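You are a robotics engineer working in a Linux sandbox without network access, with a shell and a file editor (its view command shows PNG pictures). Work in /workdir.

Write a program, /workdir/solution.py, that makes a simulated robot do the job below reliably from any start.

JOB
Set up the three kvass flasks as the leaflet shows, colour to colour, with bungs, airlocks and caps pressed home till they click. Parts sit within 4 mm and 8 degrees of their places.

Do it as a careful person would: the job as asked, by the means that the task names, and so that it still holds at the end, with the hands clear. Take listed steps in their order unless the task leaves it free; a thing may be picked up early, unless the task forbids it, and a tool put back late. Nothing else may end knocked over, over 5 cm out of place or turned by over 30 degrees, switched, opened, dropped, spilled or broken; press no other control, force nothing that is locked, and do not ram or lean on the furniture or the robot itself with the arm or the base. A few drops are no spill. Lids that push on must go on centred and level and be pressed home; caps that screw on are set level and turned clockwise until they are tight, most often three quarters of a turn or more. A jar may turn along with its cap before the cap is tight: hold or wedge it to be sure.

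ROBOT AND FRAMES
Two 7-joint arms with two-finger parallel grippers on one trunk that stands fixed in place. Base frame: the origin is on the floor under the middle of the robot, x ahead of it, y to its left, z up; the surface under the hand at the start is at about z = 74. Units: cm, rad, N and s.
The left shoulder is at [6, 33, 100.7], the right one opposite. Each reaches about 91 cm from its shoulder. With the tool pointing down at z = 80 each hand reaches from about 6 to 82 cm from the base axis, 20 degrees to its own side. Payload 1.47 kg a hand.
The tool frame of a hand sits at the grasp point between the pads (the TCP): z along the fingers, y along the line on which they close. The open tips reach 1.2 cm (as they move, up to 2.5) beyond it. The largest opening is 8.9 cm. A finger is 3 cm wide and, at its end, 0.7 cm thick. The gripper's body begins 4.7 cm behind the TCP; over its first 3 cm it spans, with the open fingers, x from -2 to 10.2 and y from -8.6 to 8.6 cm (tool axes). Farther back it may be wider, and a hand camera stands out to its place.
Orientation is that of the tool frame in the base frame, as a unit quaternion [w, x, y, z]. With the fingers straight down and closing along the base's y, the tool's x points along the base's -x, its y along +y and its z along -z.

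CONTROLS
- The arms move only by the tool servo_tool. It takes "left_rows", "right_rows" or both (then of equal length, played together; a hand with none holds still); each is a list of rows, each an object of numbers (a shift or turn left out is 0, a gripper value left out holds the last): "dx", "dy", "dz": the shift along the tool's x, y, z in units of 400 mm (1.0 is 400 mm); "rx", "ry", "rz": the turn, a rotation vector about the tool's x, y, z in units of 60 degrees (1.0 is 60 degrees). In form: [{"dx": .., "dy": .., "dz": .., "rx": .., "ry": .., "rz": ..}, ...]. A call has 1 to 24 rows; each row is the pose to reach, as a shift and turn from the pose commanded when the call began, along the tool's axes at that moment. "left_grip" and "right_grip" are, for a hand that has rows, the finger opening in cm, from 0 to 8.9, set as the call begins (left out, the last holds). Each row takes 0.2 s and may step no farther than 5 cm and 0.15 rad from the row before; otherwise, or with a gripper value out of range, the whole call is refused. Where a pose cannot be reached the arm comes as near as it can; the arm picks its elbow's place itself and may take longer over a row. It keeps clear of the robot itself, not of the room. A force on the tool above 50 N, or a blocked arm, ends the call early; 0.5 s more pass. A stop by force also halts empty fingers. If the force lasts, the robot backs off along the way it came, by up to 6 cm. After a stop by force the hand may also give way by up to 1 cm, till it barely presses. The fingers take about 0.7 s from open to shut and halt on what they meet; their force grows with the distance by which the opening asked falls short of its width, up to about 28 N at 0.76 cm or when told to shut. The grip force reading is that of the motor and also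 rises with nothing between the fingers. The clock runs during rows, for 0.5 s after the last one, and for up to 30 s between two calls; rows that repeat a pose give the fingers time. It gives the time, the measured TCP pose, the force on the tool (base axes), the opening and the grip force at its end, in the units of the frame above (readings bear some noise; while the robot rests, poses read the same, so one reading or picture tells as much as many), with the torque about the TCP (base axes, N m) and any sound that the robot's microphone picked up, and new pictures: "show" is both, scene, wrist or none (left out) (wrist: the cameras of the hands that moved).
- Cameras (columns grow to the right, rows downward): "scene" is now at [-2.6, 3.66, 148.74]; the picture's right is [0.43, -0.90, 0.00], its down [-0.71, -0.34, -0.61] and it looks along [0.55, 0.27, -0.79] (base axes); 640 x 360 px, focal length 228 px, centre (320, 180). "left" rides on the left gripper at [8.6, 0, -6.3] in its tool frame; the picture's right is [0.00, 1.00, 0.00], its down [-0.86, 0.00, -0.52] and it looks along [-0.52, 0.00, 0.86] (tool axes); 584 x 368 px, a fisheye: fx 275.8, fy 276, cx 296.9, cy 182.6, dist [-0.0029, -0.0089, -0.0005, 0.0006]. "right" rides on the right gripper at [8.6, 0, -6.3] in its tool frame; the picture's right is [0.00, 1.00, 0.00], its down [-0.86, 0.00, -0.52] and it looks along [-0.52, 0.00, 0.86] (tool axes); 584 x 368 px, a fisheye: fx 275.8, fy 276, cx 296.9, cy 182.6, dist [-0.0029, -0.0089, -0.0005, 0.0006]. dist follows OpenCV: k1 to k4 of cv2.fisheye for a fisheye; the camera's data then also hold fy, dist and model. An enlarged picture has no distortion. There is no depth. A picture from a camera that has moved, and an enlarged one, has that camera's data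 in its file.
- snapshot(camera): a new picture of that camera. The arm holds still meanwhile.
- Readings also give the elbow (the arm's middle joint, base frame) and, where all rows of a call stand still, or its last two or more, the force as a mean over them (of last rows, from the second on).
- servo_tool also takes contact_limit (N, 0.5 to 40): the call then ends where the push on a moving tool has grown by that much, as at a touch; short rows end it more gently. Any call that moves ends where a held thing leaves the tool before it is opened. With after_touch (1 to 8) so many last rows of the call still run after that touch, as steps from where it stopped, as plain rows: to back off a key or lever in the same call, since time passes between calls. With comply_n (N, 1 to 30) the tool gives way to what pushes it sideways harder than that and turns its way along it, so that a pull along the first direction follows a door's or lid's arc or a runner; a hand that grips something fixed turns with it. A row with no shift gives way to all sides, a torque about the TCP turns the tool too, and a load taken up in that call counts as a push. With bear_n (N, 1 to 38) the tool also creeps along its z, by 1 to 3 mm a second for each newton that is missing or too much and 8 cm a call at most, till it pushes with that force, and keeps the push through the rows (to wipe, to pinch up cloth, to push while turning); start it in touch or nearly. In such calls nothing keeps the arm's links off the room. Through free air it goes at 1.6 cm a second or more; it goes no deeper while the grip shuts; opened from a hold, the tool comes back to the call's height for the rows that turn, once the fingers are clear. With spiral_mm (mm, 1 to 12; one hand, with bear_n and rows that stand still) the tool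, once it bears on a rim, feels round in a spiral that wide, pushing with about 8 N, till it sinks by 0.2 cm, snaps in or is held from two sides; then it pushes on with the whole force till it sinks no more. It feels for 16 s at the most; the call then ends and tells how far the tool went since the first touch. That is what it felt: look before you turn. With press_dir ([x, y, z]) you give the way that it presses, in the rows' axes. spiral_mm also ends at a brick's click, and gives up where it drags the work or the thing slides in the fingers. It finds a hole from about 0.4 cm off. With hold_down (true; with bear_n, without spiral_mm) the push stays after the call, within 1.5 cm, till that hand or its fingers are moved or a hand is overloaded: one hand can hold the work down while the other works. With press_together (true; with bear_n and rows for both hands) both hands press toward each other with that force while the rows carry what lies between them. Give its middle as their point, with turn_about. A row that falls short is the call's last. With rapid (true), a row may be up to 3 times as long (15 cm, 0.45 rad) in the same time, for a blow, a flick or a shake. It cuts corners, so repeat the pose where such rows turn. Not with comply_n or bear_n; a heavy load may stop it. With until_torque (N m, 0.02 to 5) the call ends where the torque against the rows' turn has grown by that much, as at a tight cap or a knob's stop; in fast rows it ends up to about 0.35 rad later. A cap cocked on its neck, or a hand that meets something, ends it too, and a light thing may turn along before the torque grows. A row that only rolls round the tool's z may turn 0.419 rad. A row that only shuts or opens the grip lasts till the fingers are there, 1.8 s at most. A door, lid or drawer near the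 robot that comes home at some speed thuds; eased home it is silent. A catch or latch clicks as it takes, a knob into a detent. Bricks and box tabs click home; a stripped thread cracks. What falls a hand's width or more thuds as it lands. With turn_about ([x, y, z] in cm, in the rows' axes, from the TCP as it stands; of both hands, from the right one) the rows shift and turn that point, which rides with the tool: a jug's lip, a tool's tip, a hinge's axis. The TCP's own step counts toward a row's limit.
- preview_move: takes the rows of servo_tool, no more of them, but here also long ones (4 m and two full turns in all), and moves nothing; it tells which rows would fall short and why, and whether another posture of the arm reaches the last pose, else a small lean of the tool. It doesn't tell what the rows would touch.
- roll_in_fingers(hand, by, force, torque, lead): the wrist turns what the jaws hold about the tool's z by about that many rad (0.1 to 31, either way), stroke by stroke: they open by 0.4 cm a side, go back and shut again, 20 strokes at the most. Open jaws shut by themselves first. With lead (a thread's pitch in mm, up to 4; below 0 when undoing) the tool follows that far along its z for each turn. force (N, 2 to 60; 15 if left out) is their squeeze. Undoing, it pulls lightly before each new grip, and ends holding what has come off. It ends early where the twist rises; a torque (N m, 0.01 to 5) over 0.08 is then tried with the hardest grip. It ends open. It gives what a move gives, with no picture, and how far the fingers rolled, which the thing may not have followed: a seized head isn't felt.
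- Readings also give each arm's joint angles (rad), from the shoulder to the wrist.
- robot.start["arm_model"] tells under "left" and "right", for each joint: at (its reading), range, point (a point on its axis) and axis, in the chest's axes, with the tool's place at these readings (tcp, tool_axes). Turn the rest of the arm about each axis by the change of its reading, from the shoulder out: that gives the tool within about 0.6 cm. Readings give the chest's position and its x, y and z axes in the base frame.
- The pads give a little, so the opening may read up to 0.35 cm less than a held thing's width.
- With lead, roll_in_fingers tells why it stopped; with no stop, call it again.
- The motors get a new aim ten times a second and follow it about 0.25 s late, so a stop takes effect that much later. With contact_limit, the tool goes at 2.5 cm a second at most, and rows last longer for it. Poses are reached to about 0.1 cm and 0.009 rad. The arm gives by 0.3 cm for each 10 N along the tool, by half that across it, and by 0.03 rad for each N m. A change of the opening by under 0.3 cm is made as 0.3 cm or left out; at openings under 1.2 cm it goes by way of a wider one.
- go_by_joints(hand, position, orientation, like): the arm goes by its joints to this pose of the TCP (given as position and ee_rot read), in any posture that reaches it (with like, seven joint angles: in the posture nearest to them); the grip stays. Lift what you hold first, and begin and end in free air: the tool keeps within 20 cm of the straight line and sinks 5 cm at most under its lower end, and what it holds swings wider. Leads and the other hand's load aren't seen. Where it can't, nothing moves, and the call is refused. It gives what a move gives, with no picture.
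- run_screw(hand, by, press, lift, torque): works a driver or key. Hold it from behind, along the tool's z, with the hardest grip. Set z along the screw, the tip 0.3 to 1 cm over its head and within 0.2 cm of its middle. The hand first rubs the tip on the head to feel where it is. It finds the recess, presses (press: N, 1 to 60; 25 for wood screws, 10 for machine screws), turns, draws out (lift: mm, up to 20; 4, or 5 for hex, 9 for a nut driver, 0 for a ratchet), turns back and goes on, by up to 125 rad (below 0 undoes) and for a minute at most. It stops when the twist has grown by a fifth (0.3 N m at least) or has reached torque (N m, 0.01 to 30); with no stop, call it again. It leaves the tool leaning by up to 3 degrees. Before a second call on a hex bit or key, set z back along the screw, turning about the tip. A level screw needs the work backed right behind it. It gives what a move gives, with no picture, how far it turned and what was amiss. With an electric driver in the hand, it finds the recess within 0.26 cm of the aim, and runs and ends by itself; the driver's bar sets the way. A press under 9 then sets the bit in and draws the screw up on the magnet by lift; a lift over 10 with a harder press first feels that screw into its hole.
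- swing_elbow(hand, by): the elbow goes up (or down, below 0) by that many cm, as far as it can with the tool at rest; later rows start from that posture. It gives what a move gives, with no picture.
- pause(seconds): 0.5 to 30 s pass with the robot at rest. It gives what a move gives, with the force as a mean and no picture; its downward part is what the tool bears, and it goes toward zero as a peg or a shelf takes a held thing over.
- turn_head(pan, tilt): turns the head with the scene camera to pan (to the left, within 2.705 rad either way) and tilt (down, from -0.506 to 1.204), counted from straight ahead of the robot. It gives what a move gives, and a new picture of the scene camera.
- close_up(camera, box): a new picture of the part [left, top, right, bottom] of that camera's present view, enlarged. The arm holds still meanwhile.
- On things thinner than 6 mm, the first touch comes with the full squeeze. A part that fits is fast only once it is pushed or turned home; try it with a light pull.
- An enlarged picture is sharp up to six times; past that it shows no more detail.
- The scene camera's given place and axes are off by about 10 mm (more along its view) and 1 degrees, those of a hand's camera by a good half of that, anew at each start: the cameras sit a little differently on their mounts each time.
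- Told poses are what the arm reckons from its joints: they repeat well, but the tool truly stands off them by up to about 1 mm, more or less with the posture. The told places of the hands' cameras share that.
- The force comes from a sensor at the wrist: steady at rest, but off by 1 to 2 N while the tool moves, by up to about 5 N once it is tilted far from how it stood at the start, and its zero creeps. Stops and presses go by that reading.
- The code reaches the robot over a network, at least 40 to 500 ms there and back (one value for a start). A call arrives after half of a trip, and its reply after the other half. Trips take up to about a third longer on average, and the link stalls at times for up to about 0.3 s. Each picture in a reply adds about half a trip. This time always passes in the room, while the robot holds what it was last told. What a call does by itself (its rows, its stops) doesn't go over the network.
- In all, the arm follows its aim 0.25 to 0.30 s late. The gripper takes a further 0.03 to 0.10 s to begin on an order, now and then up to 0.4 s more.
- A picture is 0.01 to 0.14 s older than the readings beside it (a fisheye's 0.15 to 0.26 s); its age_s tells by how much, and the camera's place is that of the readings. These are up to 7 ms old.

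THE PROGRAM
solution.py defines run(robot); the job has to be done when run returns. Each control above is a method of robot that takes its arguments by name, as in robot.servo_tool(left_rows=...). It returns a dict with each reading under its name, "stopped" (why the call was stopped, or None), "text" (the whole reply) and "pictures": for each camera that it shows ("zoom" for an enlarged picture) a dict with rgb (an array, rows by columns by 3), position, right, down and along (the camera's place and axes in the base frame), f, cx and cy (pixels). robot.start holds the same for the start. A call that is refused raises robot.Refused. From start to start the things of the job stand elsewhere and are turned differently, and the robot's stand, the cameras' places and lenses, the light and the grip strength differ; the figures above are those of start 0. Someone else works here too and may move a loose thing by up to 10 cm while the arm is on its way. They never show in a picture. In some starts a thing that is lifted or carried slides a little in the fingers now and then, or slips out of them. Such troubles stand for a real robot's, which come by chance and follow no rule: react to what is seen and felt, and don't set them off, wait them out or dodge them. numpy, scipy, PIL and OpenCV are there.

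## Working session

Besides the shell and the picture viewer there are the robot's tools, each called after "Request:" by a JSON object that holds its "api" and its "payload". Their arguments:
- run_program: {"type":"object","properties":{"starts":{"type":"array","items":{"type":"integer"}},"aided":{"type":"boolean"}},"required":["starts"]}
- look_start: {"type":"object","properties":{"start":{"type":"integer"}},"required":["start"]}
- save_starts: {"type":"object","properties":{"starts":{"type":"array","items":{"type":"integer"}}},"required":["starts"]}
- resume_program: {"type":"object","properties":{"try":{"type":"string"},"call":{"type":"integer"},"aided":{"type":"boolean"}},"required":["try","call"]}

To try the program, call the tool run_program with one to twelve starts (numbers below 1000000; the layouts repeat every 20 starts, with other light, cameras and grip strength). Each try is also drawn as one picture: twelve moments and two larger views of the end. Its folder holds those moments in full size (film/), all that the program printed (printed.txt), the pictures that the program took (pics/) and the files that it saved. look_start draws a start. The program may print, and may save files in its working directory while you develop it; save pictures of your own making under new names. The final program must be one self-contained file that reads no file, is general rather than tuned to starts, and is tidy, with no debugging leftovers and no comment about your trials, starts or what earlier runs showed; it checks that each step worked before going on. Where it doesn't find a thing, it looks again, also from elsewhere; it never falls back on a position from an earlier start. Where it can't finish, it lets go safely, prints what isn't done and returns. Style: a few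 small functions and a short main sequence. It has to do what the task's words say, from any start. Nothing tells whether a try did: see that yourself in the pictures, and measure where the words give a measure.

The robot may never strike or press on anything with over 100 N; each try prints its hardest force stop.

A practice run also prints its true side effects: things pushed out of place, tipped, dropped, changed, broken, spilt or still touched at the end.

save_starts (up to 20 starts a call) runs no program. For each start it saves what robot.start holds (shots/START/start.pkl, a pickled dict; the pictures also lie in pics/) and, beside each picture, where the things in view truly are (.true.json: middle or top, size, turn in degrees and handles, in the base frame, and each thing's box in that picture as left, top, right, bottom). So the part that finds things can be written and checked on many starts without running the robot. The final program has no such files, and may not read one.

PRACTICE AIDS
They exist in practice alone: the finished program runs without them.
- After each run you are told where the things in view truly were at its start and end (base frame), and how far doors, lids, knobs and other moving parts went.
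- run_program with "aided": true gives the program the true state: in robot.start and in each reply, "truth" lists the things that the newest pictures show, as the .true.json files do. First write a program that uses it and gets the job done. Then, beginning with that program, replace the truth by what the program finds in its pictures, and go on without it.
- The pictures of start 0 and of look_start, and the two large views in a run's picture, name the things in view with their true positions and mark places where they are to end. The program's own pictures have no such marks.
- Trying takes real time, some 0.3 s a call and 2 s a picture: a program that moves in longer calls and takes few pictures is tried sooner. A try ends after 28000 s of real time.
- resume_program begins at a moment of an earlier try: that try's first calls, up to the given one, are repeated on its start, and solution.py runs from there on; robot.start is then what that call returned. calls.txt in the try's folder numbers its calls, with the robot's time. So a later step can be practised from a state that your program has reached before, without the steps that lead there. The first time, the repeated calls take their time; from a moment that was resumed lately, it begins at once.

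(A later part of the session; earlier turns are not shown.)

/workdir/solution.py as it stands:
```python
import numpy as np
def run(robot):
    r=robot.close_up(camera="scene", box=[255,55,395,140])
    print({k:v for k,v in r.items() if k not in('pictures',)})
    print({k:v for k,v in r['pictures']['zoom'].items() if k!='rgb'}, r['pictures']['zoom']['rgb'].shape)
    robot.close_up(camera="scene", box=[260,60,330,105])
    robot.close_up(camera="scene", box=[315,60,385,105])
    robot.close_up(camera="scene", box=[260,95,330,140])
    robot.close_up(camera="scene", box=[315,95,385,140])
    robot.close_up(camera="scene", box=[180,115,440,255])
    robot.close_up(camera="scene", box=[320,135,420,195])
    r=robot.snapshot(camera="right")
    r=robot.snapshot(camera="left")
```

View /workdir/runs/003_start1/pics/001_zoom.png

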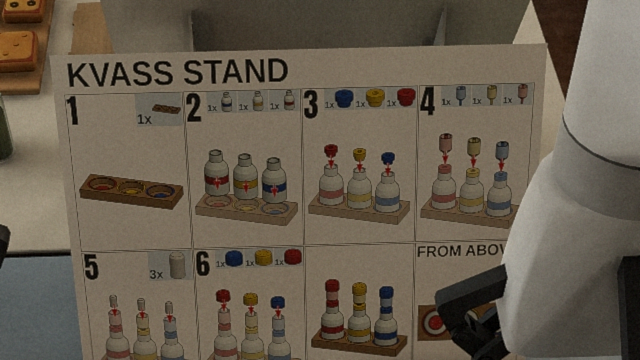

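View /workdir/runs/003_start1/pics/002_zoom.png

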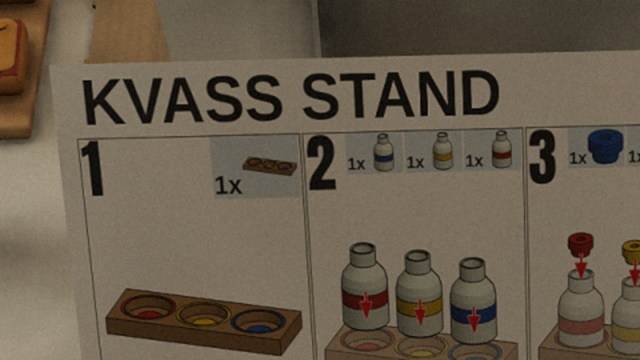

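View /workdir/runs/003_start1/pics/003_zoom.png

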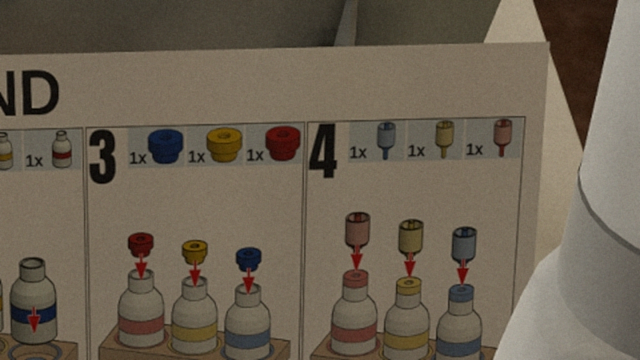

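View /workdir/runs/003_start1/pics/006_zoom.png

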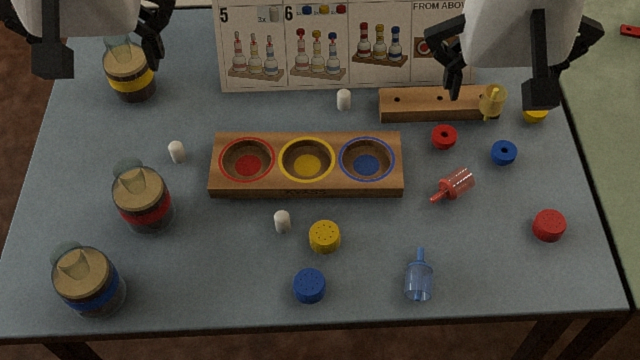

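View /workdir/runs/003_start1/pics/007_zoom.png

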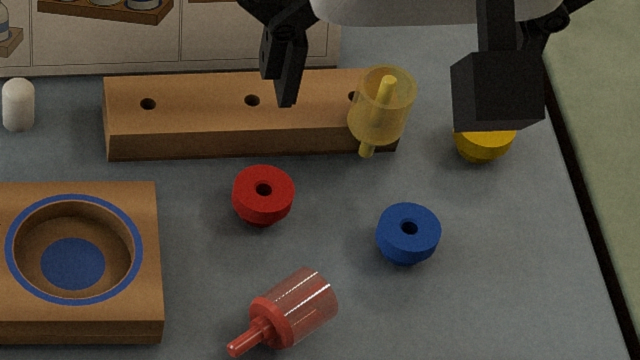

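View /workdir/runs/003_start1/film.png

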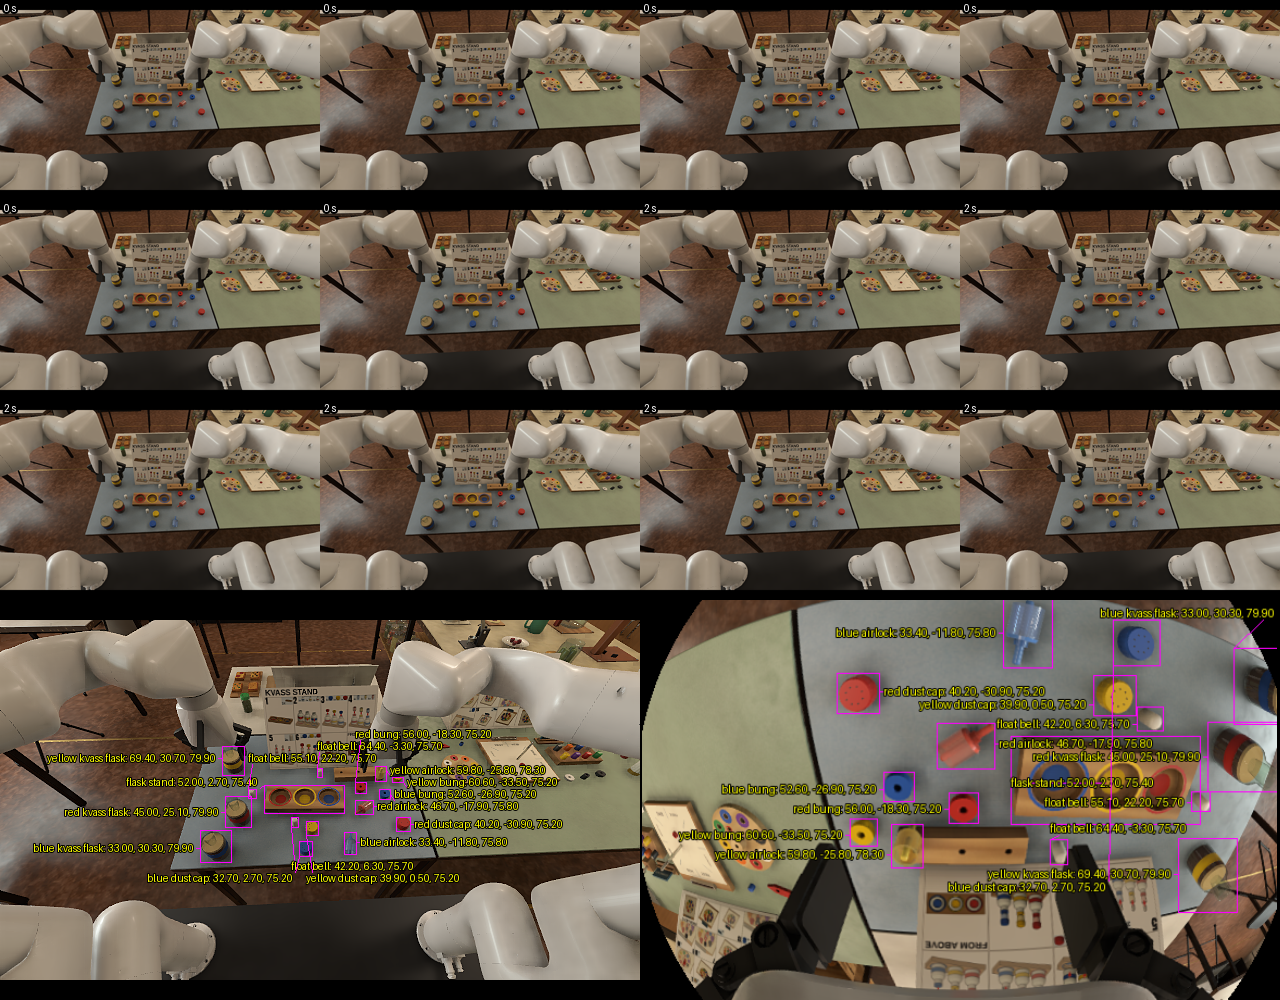

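```bash
cd /workdir; mkdir -p dev; cat > dev/truth.py <<'E'
import json, pickle, numpy as np
def things(s):
    T={}
    for c in ['scene','left','right']:
        d=json.load(open(f'/workdir/shots/{s}/pics/000_{c}.true.json'))
        for t in d['things']:
            T[(t['name'],tuple(t['centre']))]=t
    return [T[k] for k in sorted(T)]
E
python3 - <<'E'
import sys; sys.path.insert(0,'dev')
from truth import *
import cv2
tiles=[]
for s in range(20):
    im=np.full((300,380,3),235,np.uint8)
    S=3.6
    P=lambda x,y:(int((55-y)*S),int((90-x)*S))
    T=things(s)
    for t in T:
        n=t['name']; c=(0,0,220) if 'red' in n else (220,80,0) if 'blue' in n else (0,190,220) if 'yellow' in n else (90,90,90)
        x,y,z=t['centre']
        if 'stand' in n:
            a=np.radians(t['yaw']); u=np.array([np.cos(a),np.sin(a)]); v=np.array([-u[1],u[0]])
            pts=[P(*(np.array([x,y])+i*14*u+j*5.2*v)) for i,j in[(1,1),(1,-1),(-1,-1),(-1,1)]]
            cv2.polylines(im,[np.array(pts)],True,c,1); cv2.line(im,P(x,y),P(*(np.array([x,y])+14*u)),c)
        elif 'airlock' in n and t['tilt']>45:
            a=np.radians(t['yaw']); u=np.array([np.cos(a),np.sin(a)])
            cv2.line(im,P(*(np.array([x,y])-3.8*u)),P(*(np.array([x,y])+3.8*u)),c,6)
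        else:
            cv2.circle(im,P(x,y),int(t['size'][0]/2*S),c,-1 if 'cap' in n or 'bell' in n else 2)
        if not ((t['tilt']==0 and 'airlock' not in n) or (t['tilt']==90 and 'airlock' in n)): print(s,t)
    cv2.putText(im,f'{s} n={len(T)}',(5,15),0,0.5,(0,0,0))
    cv2.circle(im,P(20,0),2,(0,0,0),-1); cv2.circle(im,P(50,0),2,(0,0,0),-1);cv2.circle(im,P(80,0),2,(0,0,0),-1)
    cv2.rectangle(im,(0,0),(379,299),(0,0,0))
    tiles.append(im)
cv2.imwrite('dev/layouts.png',np.vstack([np.hstack(tiles[i*5:i*5+5]) for i in range(4)]))
ims=[cv2.imread(f'shots/{s}/pics/000_scene.png') for s in range(20)]
cv2.imwrite('dev/scenes.png',np.vstack([np.hstack([im[60:340,120:560] for im in ims[i*4:i*4+4]]) for i in range(5)]))
for s in range(20):
    T=things(s); d=pickle.load(open(f'shots/{s}/start.pkl','rb'))
    st=[t for t in T if 'stand' in t['name']][0]
    print(s,st['centre'],st['yaw'],st['size'],st['foot_top_z'],d['left_position'],d['right_position'], set((t['name'].split()[-1],tuple(t['size'])) for t in T)==set((t['name'].split()[-1],tuple(t['size'])) for t in things(0)))
E
```

```text
1 {'name': 'yellow airlock', 'centre': [59.8, -25.8, 78.3], 'size': [3.6, 3.6, 7.6], 'yaw': 137.0, 'tilt': 3, 'foot_top_z': [74.4, 82.3], 'box': [229, 206, 258, 246]}
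12 {'name': 'red airlock', 'centre': [68.0, -25.3, 78.4], 'size': [3.6, 3.6, 7.6], 'yaw': -90.0, 'tilt': 0, 'foot_top_z': [74.6, 82.1], 'box': [229, 230, 255, 262]}
0 [45.1, 10.3, 75.4] -91.0 [28.0, 10.4, 2.9] [74.0, 76.9] [38.17, 26.23, 106.57] [38.45, -7.37, 109.07] True
1 [52.0, 2.7, 75.4] -92.0 [28.0, 10.4, 2.9] [74.0, 76.9] [45.05, 21.77, 105.54] [42.41, -18.54, 102.4] True
2 [56.0, 14.6, 75.4] -87.0 [28.0, 10.4, 2.9] [74.0, 76.9] [37.34, 27.37, 109.4] [53.58, 0.12, 99.18] True
3 [58.1, 10.5, 75.4] -85.0 [28.0, 10.4, 2.9] [74.0, 76.9] [48.49, 22.3, 99.64] [44.48, -12.78, 102.27] True
4 [45.5, 8.0, 75.4] -90.0 [28.0, 10.4, 2.9] [74.0, 76.9] [41.53, 20.43, 105.25] [35.35, -16.97, 109.44] True
5 [40.4, 6.1, 75.4] 80.0 [28.0, 10.4, 2.9] [74.0, 76.9] [47.4, 40.76, 103.9] [45.97, -5.07, 100.47] True
6 [45.0, 13.8, 75.4] -87.0 [28.0, 10.4, 2.9] [74.0, 76.9] [37.19, 27.54, 109.35] [38.93, -4.04, 104.68] True
7 [50.8, 7.0, 75.4] -86.0 [28.0, 10.4, 2.9] [74.0, 76.9] [43.39, 16.04, 99.54] [37.32, -11.89, 108.46] True
8 [60.4, 7.4, 75.4] -90.0 [28.0, 10.4, 2.9] [74.0, 76.9] [44.82, 11.52, 104.86] [47.84, -23.72, 101.49] True
9 [54.5, 0.2, 75.4] -87.0 [28.0, 10.4, 2.9] [74.0, 76.9] [40.46, 22.49, 104.42] [45.17, -19.51, 98.93] True
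10 [63.1, 11.5, 75.4] -92.0 [28.0, 10.4, 2.9] [74.0, 76.9] [40.6, 22.21, 108.66] [38.26, -8.3, 107.88] True
11 [51.1, 12.1, 75.4] -85.0 [28.0, 10.4, 2.9] [74.0, 76.9] [39.85, 23.36, 105.48] [38.69, -6.3, 106.1] True
12 [57.7, 7.0, 75.4] -89.0 [28.0, 10.4, 2.9] [74.0, 76.9] [39.69, 23.82, 109.06] [43.55, -15.76, 106.94] True
13 [55.0, 11.4, 75.4] -89.0 [28.0, 10.4, 2.9] [74.0, 76.9] [41.54, 20.34, 104.87] [44.84, -11.47, 98.6] True
14 [47.4, 6.9, 75.4] -88.0 [28.0, 10.4, 2.9] [74.0, 76.9] [44.05, 14.24, 104.33] [41.92, -19.59, 103.78] True
15 [60.5, 8.0, 75.4] -90.0 [28.0, 10.4, 2.9] [74.0, 76.9] [55.42, 34.18, 101.21] [44.97, -10.75, 101.74] True
16 [45.6, 8.6, 75.4] -91.0 [28.0, 10.4, 2.9] [74.0, 76.9] [43.66, 15.31, 105.88] [43.46, -15.97, 105.95] True
17 [55.5, 3.0, 75.4] -90.0 [28.0, 10.4, 2.9] [74.0, 76.9] [43.63, 23.04, 102.05] [37.03, -12.77, 108.63] True
18 [56.6, 16.7, 75.4] -88.0 [28.0, 10.4, 2.9] [74.0, 76.9] [38.12, 26.2, 107.23] [51.3, -9.54, 103.2] True
19 [60.5, 8.0, 75.4] -90.0 [28.0, 10.4, 2.9] [74.0, 76.9] [43.79, 14.96, 105.59] [40.08, -23.17, 104.39] True
```

View /workdir/dev/layouts.png

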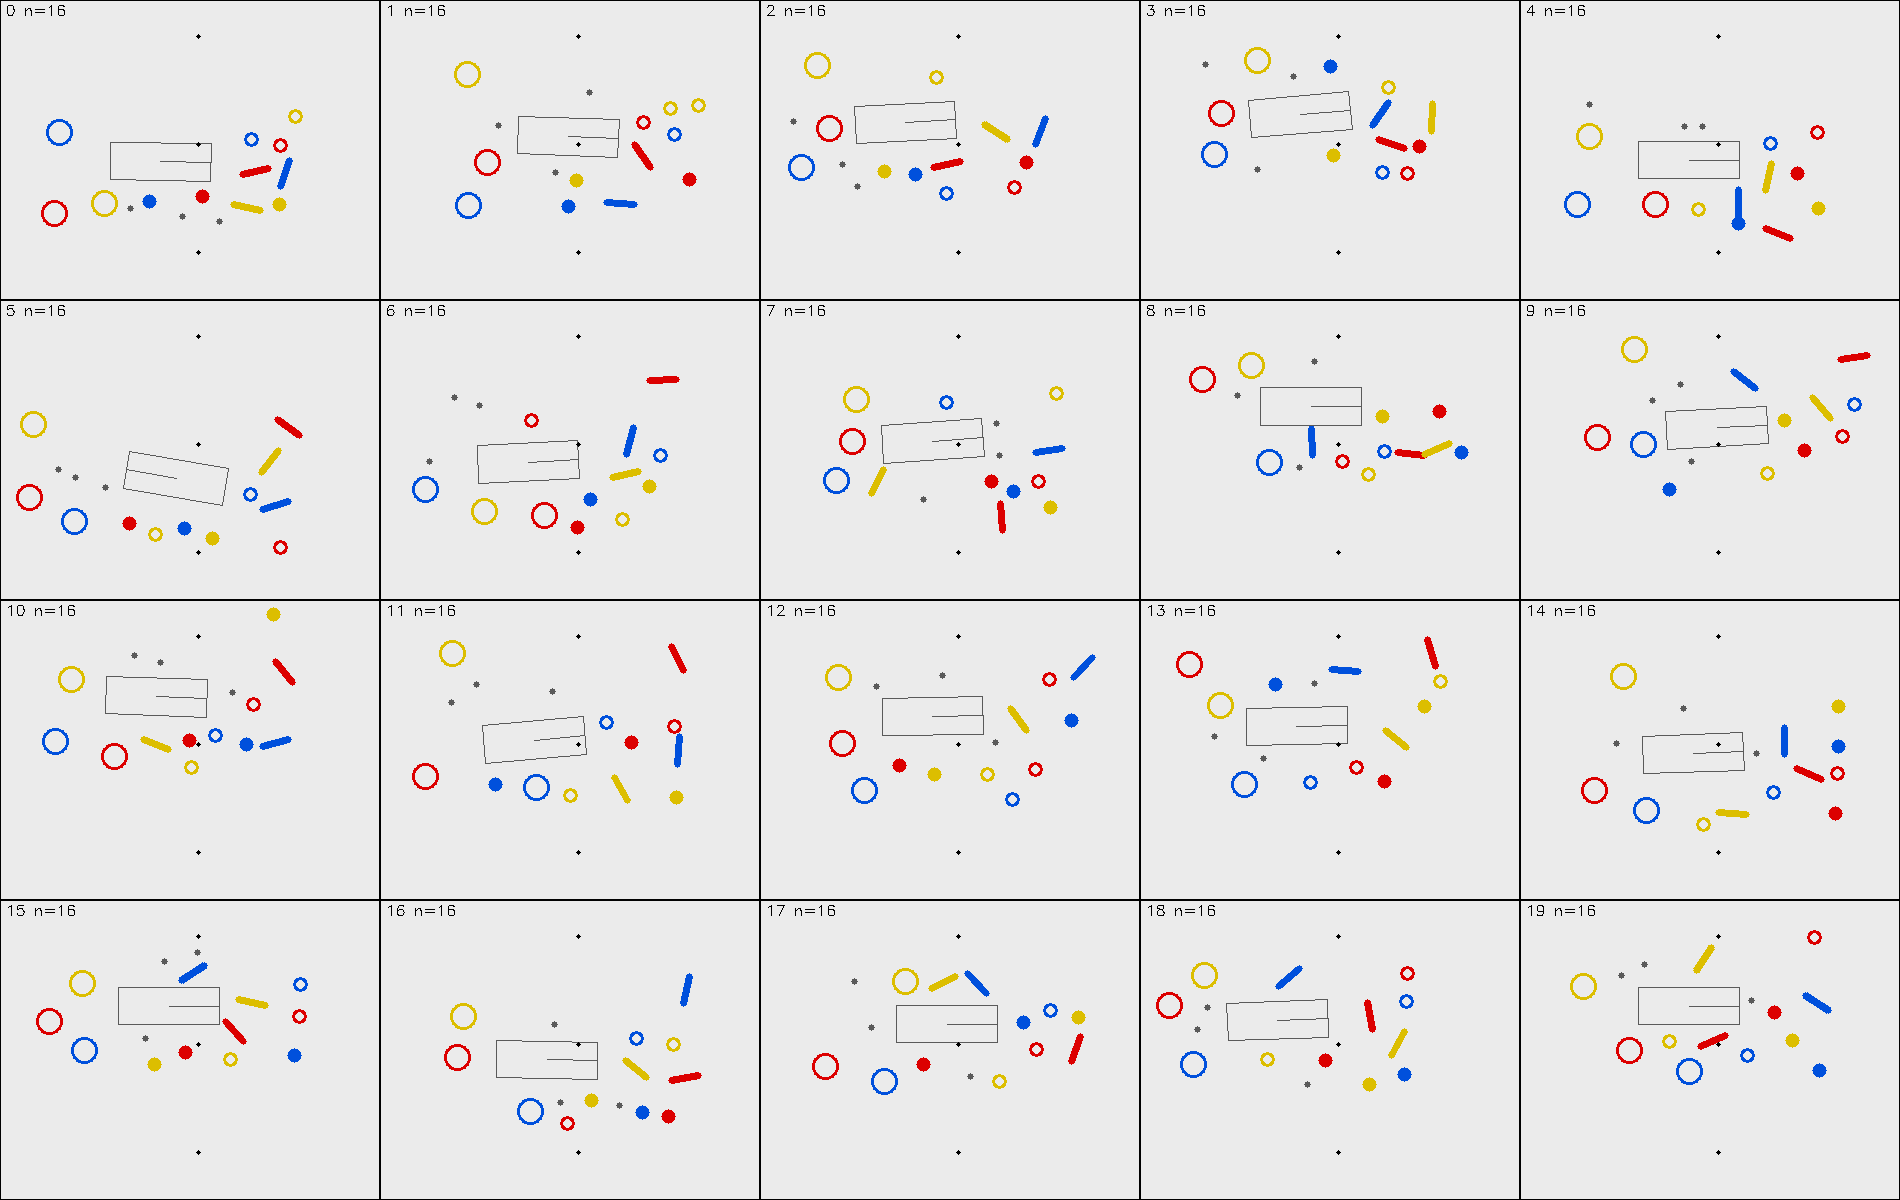

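View /workdir/dev/scenes.png

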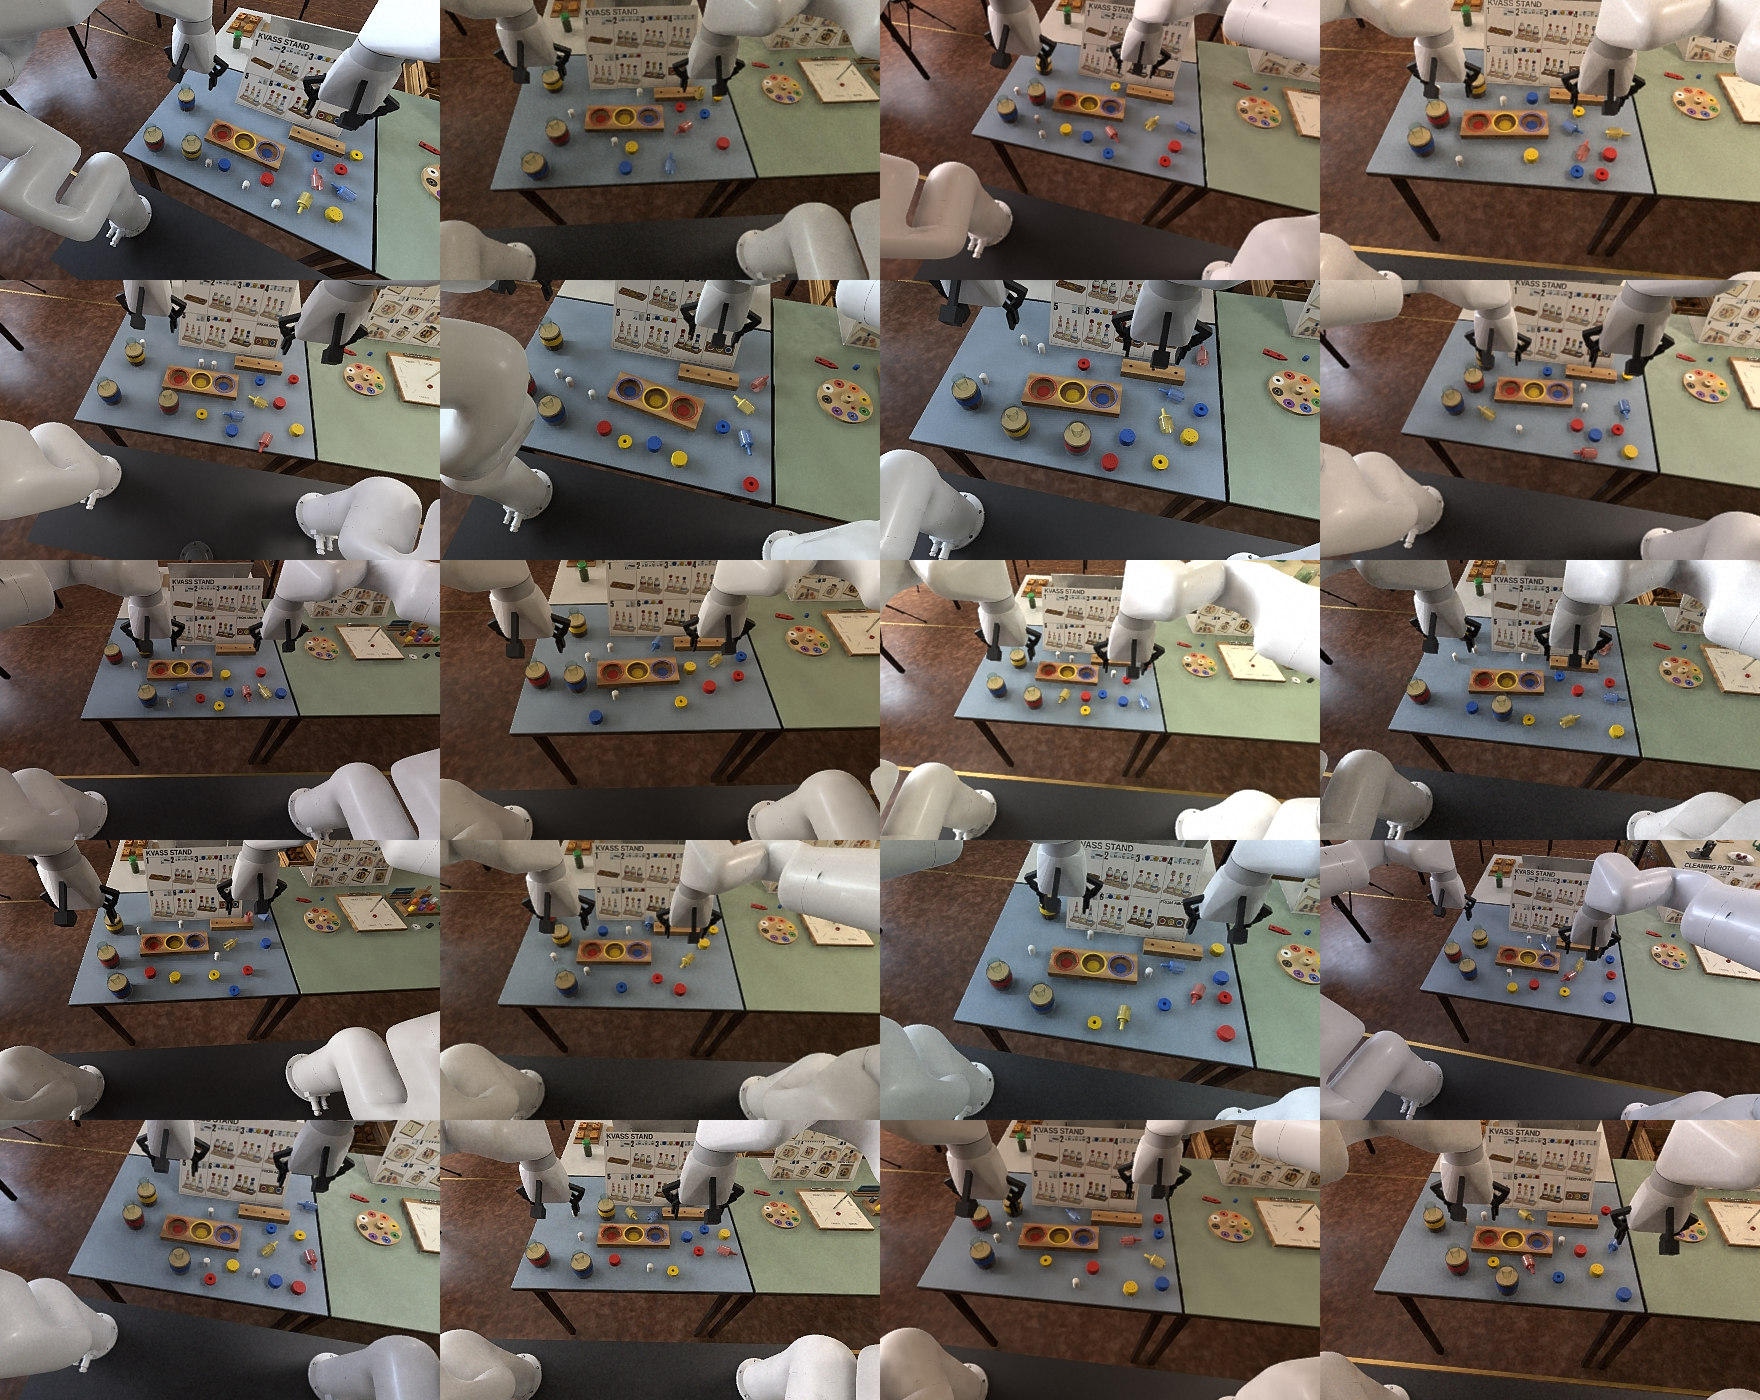

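```bash
cd /workdir; python3 -c "import torch" 2>&1 | tail -1; python3 -c "import matplotlib; print('mpl')" 2>&1 | tail -1; free -g | head -2
cat > dev/xlib.py <<'E'
import numpy as np, pickle, json
from scipy.spatial.transform import Rotation as Rot
Z=np.array([0,0,1.])
def unit(v): v=np.asarray(v,float); return v/np.linalg.norm(v)
def q2R(q): return Rot.from_quat([q[1],q[2],q[3],q[0]]).as_matrix()
def R2q(R): q=Rot.from_matrix(R).as_quat(); return [float(q[3]),float(q[0]),float(q[1]),float(q[2])]
def down(yaw=0,pitch=0):
    return Rot.from_euler('z',yaw,degrees=True).as_matrix()@Rot.from_euler('y',-pitch,degrees=True).as_matrix()@np.diag([-1.,1,-1])
class X:
    def __init__(s,robot):
        s.r=robot; s.st=dict(robot.start); s.log=[]
    def upd(s,r):
        s.st.update(r); return r
    def pose(s,h): return np.array(s.st[h+'_position'],float), q2R(s.st[h+'_ee_rot'])
    def rows(s,h,p,R,step=4.5,astep=0.14):
        p0,R0=s.pose(h)
        d=R0.T@(np.asarray(p,float)-p0); w=Rot.from_matrix(R0.T@R).as_rotvec()
        n=max(1,int(np.ceil(max(np.linalg.norm(d)/step,np.linalg.norm(w)/astep))))
        return [dict(zip(['dx','dy','dz','rx','ry','rz'],map(float,np.r_[d*k/n/40,w*k/n/(np.pi/3)]))) for k in range(1,n+1)]
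    def move(s,h,p=None,R=None,grip=None,step=4.5,hold=0,say=False,**kw):
        p0,R0=s.pose(h)
        p=p0 if p is None else p; R=R0 if R is None else R
        for it in range(6):
            rows=s.rows(h,p,R,step); last=len(rows)+hold<=24
            rows=(rows+[rows[-1]]*hold)[:24]
            a={h+'_rows':rows}
            if grip is not None: a[h+'_grip']=grip
            r=s.upd(s.r.servo_tool(**a,**kw))
            if last or r['stopped']: break
        if say or r['stopped']: s.say(h,r)
        return r
    def say(s,h,r):
        std=[l for l in r['text'].split('\n') if not l.startswith(('left_','right_','chest','head','clock'))]
        print(f"t={r.get('clock')} {h} p={r.get(h+'_position')} F={r.get(h+'_force')} T={r.get(h+'_wrist_torque')} gap={r.get(h+'_finger_gap')} gf={r.get(h+'_finger_force')} stopped={r['stopped']} {std}")
    def cam(s,h):
        p,R=s.pose(h)
        return p+R@[8.6,0,-6.3], R@np.array([[0,1,0],[-.8549,0,-.5187],[-.5187,0,.8549]]).T
    def pix(s,h,P):
        c,Rc=s.cam(h); v=Rc.T@(np.asarray(P,float)-c)
        pic=s.r.start['pictures'][h] if h in s.r.start.get('pictures',{}) else dict(f=275.8,cx=296.9,cy=182.6)
        r=np.hypot(v[0],v[1]); th=np.arctan2(r,v[2])
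        return np.array([pic['cx'],pic['cy']])+pic['f']*th*v[:2]/max(r,1e-9), np.linalg.norm(v)
    def zoom(s,h,P,size):
        uv,d=s.pix(h,P); hh=max(31,276*size/2/d); w=hh*584/368
        box=[int(max(0,uv[0]-w)),int(max(0,uv[1]-hh)),int(min(584,uv[0]+w)),int(min(368,uv[1]+hh))]
        r=s.r.close_up(camera=h,box=box); return r
    def view(s,h,P,yaw,pitch,dist,grip=None):
        R=down(yaw,pitch); al=R@[-.5187,0,.8549]
        up=R@[.8549,0,.5187]
        d=unit(al+0.25*up)
        return s.move(h,np.asarray(P,float)-d*dist-R@[8.6,0,-6.3],R,grip)
    def truth(s,name):
        t=s.st['truth']; t=t['things'] if isinstance(t,dict) else t
        return [a for a in t if a['name']==name]
E
cat > dev/mk.sh <<'E'
#!/bin/bash
cat /workdir/dev/xlib.py $1 > /workdir/solution.py
E
chmod +x dev/mk.sh
cat > dev/e1.py <<'E'
def run(robot):
    x=X(robot)
    print(type(robot.start['truth']), str(robot.start['truth'])[:600])
    h='right'
    T={n:x.truth(n)[0]['centre'] for n in['red airlock','yellow airlock','blue airlock','red bung','red dust cap','float bell','flask stand','yellow kvass flask','red kvass flask','blue kvass flask']}
    print(T)
    r=x.view(h,T['yellow airlock'],0,-45,22); x.say(h,r); print(r['text']); print(r.keys())
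    r=x.zoom(h,T['yellow airlock'],7); print({k:v for k,v in r['pictures']['zoom'].items() if k!='rgb'},r['pictures']['zoom']['rgb'].shape, r['text'], r.keys())
    x.view(h,T['blue airlock'],70,-45,22); x.zoom(h,T['blue airlock'],7)
    x.view(h,T['red airlock'],60,0,22); x.zoom(h,T['red airlock'],7)
    x.view(h,T['red bung'],40,10,24); x.zoom(h,T['red bung'],5)
    x.view(h,T['red dust cap'],30,0,22); x.zoom(h,T['red dust cap'],5)
    x.zoom(h,T['float bell'],5)
    x.move('left',[35,45,110])
    x.view(h,T['flask stand'],0,-45,32); x.zoom(h,T['flask stand'],19); x.zoom(h,T['flask stand'],10)
    x.view(h,T['yellow kvass flask'],80,20,30); x.zoom(h,T['yellow kvass flask'],15)
    x.zoom(h,np.add(T['yellow kvass flask'],[0,0,4]),7)
    robot.snapshot(camera=h)
E
dev/mk.sh dev/e1.py
```

```text
ModuleNotFoundError: No module named 'torch'
ModuleNotFoundError: No module named 'matplotlib'
               total        used        free      shared  buff/cache   available
Mem:               3           0           3           0           0           3
```

Request:
{"api": "run_program", "payload": {"starts": [0], "aided": true}}

```text
start 0: the program ran to its end; ended at 22 s after 19 calls; force stops 0; side effects: none; picture: runs/004_start0/film.png
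truly, at the start (base frame, cm): flask stand middle [45.1, 10.3, 75.4], turned -91.0 degrees; red kvass flask middle [30.6, 39.8, 79.9], turned 5.0 degrees; float bell middle [30.0, 4.3, 75.7], turned 96.0 degrees; yellow kvass flask middle [33.4, 26.0, 79.9], turned 164.0 degrees; float bell middle [28.4, -6.0, 75.7], turned 76.0 degrees; blue kvass flask middle [53.1, 38.6, 79.9], turned -135.0 degrees; float bell middle [32.0, 18.7, 75.7], turned 84.0 degrees; red bung middle [49.5, -22.8, 75.2], turned 33.0 degrees; red airlock middle [42.4, -16.0, 75.8], turned -76.0 degrees; red dust cap middle [35.3, -1.3, 75.2], turned 175.0 degrees; yellow bung middle [57.6, -27.2, 75.2], turned 118.0 degrees; yellow airlock middle [32.3, -13.7, 75.8], turned -102.0 degrees; yellow dust cap middle [33.2, -22.7, 75.2], turned -3.0 degrees; blue bung middle [51.2, -14.9, 75.2], turned 122.0 degrees; blue airlock middle [41.7, -24.2, 75.8], turned -19.0 degrees; blue dust cap middle [34.0, 13.6, 75.2], turned 6.0 degrees
truly, at the end (base frame, cm): flask stand middle [45.1, 10.3, 75.4], turned -91.0 degrees; red kvass flask middle [30.6, 39.8, 79.9], turned 5.0 degrees; float bell middle [30.0, 4.3, 75.7], turned 96.0 degrees; yellow kvass flask middle [33.4, 26.0, 79.9], turned 164.0 degrees; float bell middle [28.4, -6.0, 75.7], turned 76.0 degrees; blue kvass flask middle [53.1, 38.6, 79.9], turned -135.0 degrees; float bell middle [32.0, 18.7, 75.7], turned 84.0 degrees; red bung middle [49.5, -22.8, 75.2], turned 33.0 degrees; red airlock middle [42.4, -16.0, 75.8], turned -76.0 degrees; red dust cap middle [35.3, -1.3, 75.2], turned 175.0 degrees; yellow bung middle [57.6, -27.2, 75.2], turned 118.0 degrees; yellow airlock middle [32.3, -13.7, 75.8], turned -102.0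 degrees; yellow dust cap middle [33.2, -22.7, 75.2], turned -3.0 degrees; blue bung middle [51.2, -14.9, 75.2], turned 122.0 degrees; blue airlock middle [41.7, -24.2, 75.8], turned -19.0 degrees; blue dust cap middle [34.0, 13.6, 75.2], turned 6.0 degrees
'size': [2.1, 2.1, 3.4], 'yaw': 96.0, 'tilt': 0, 'foot_top_z': [74.0, 77.4]}, {'name': 'yellow kvass flask', 'centre': [33.4, 26.0, 79.9], 'size': [7.0, 7.0, 11.8], 'yaw': 164.0, 'tilt': 0, 'foot_top_z': [74.0, 85.8]}, {'name': 'float bell', 'centre': [28.4, -6.0, 75.7], 'siz
{'red airlock': [42.4, -16.0, 75.8], 'yellow airlock': [32.3, -13.7, 75.8], 'blue airlock': [41.7, -24.2, 75.8], 'red bung': [49.5, -22.8, 75.2], 'red dust cap': [35.3, -1.3, 75.2], 'float bell': [30.0, 4.3, 75.7], 'flask stand': [45.1, 10.3, 75.4], 'yellow kvass flask': [33.4, 26.0, 79.9], 'red kvass flask': [30.6, 39.8, 79.9], 'blue kvass flask': [53.1, 38.6, 79.9]}
t=1.9 right p=[44.2, -13.66, 84.72] F=[-0.3, 0.9, -0.9] T=[-0.1, 0.08, 0.07] gap=8.89 gf=0.1 stopped=None ["right joints allow a turn about the tool's z of: [6.283, -0.175]"]
clock: 1.9
left_position: [38.16, 26.23, 106.57]
left_ee_rot: [0.0, 0.0, 1.0, 0.0]
left_force: [-0.1, -0.3, -0.2]
left_wrist_torque: [0.05, -0.03, 0.0]
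left_finger_gap: 8.89
left_finger_force: 0.0
left_joint angles: [1.396, -0.853, -0.771, 2.194, -0.553, 1.625, -2.346]
left_elbow: [6.19, 52.89, 122.79]
right_position: [44.2, -13.66, 84.72]
right_ee_rot: [-0.382, 0.0, 0.924, 0.001]
right_force: [-0.3, 0.9, -0.9]
right_wrist_torque: [-0.1, 0.08, 0.07]
right_finger_gap: 8.89
right_finger_force: 0.1
right_joint angles: [0.452, 0.621, -0.154, 1.592, 0.298, 1.702, -2.932]
right_elbow: [25.49, -24.42, 121.51]
right joints allow a turn about the tool's z of: [6.283, -0.175]
chest position: [-0.03, 0.02, 100.71]
chest axes: [[1.0, 0.0, 0.0], [0.0, 1.0, -0.0001], [0.0, 0.0001, 1.0]]
head pan, tilt: [0.449, 0.909]
dict_keys(['stopped', 'text', 'clock', 'left_position', 'left_ee_rot', 'left_force', 'left_wrist_torque', 'left_finger_gap', 'left_finger_force', 'left_joint angles', 'left_elbow', 'right_position', 'right_ee_rot', 'right_force', 'right_wrist_torque', 'right_finger_gap', 'right_finger_force', 'right_joint angles', 'right_elbow', "right joints allow a turn about the tool's z of", 'chest position', 'chest axes', 'head pan, tilt', 'truth', 'pictures'])
{'position': array([ 42.49, -13.84,  95.22]), 'right': array([ 2.1e-03,  1.0e+00, -9.0e-04]), 'down': array([ 0.9722, -0.0022, -0.2342]), 'along': array([-2.342e-01, -4.000e-04, -9.722e-01]), 'f': 1066.5, 'cx': 298.0, 'cy': 575.9, 'age_s': 0.177} (584, 584, 3) 3.87 times; it has an f, cx and cy of its own dict_keys(['stopped', 'text', '3.87 times; it has an f, cx and cy of its own', 'truth', 'pictures'])
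```

```bash
cd /workdir; cat > dev/mont.py <<'E'
import sys,cv2,numpy as np
# mont.py out cols size files...
out=sys.argv[1]; cols=int(sys.argv[2]); S=int(sys.argv[3]); fs=sys.argv[4:]
ims=[]
for f in fs:
    im=cv2.imread(f); k=S/im.shape[1]; im=cv2.resize(im,None,fx=k,fy=k,interpolation=cv2.INTER_AREA if k<1 else cv2.INTER_CUBIC)
    cv2.putText(im,'/'.join(f.split('/')[-3:]).replace('/pics/',' ')[:-4],(3,12),0,0.4,(0,255,0),1); ims.append(im)
rows=[]
for i in range(0,len(ims),cols):
    r=ims[i:i+cols]; H=max(a.shape[0] for a in r)
    r=[np.pad(a,((0,H-a.shape[0]),(0,0),(0,0))) for a in r]
    r=np.hstack(r); rows.append(np.pad(r,((0,0),(0,max(0,cols*S-r.shape[1])),(0,0)))[:,:cols*S])
cv2.imwrite(out,np.vstack(rows))
E
ls runs/004_start0/pics/*.png; python3 dev/mont.py dev/m.png 3 584 runs/004_start0/pics/*zoom.png; for f in runs/004_start0/pics/*zoom.json; do cat $f; echo; done
```

```text
runs/004_start0/pics/000_left.png
runs/004_start0/pics/000_right.png
runs/004_start0/pics/000_scene.png
runs/004_start0/pics/002_zoom.png
runs/004_start0/pics/004_zoom.png
runs/004_start0/pics/007_zoom.png
runs/004_start0/pics/009_zoom.png
runs/004_start0/pics/012_zoom.png
runs/004_start0/pics/013_zoom.png
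runs/004_start0/pics/017_zoom.png
runs/004_start0/pics/018_zoom.png
runs/004_start0/pics/020_zoom.png
runs/004_start0/pics/021_zoom.png
runs/004_start0/pics/022_right.png
{"position": [42.49, -13.84, 95.22], "right": [0.0021, 1.0, -0.0009], "down": [0.9722, -0.0022, -0.2342], "along": [-0.2342, -0.0004, -0.9722], "f": 1066.5, "cx": 298.0, "cy": 575.9, "age_s": 0.177}
{"position": [45.21, -14.74, 95.26], "right": [-0.9391, 0.3437, 0.0014], "down": [0.3331, 0.9113, -0.2421], "along": [-0.0845, -0.2269, -0.9702], "f": 1059.9, "cx": 300.2, "cy": 570.1, "age_s": 0.197}
{"position": [39.13, -21.79, 96.8], "right": [-0.8682, 0.4962, -0.0082], "down": [0.4212, 0.7454, 0.5167], "along": [0.2624, 0.4451, -0.8562], "f": 1060.8, "cx": 291.3, "cy": 570.1, "age_s": 0.175}
{"position": [41.11, -30.14, 96.58], "right": [-0.6425, 0.7663, 0.0002], "down": [0.5772, 0.4837, 0.6579], "along": [0.504, 0.4229, -0.7531], "f": 1554.2, "cx": 291.4, "cy": 689.1, "age_s": 0.175}
{"position": [29.72, -4.51, 96.18], "right": [-0.4937, 0.8696, -0.0045], "down": [0.7449, 0.4255, 0.514], "along": [0.4489, 0.2504, -0.8578], "f": 1519.3, "cx": 297.3, "cy": 689.3, "age_s": 0.17}
{"position": [29.74, -4.52, 96.16], "right": [-0.4937, 0.8697, -0.0039], "down": [0.7449, 0.4252, 0.5141], "along": [0.4488, 0.2509, -0.8577], "f": 1278.9, "cx": -218.7, "cy": 748.5, "age_s": 0.187}
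{"position": [47.02, 4.46, 101.32], "right": [-0.2122, 0.976, 0.049], "down": [0.9751, 0.2081, 0.0767], "along": [0.0647, 0.0641, -0.9958], "f": 394.3, "cx": 176.7, "cy": 354.8, "age_s": 0.201}
{"position": [47.02, 4.46, 101.33], "right": [-0.2122, 0.976, 0.049], "down": [0.975, 0.2081, 0.077], "along": [0.065, 0.0642, -0.9958], "f": 884.7, "cx": 112.5, "cy": 397.7, "age_s": 0.185}
{"position": [30.16, 8.08, 103.8], "right": [-0.9849, 0.1734, -0.0046], "down": [0.1056, 0.6208, 0.7769], "along": [0.1375, 0.7646, -0.6296], "f": 630.8, "cx": 293.1, "cy": 474.8, "age_s": 0.174}
{"position": [30.17, 8.07, 103.79], "right": [-0.9848, 0.1742, -0.0039], "down": [0.1068, 0.6208, 0.7767], "along": [0.1376, 0.7644, -0.6299], "f": 1352.6, "cx": 296.4, "cy": 514.5, "age_s": 0.182}
```

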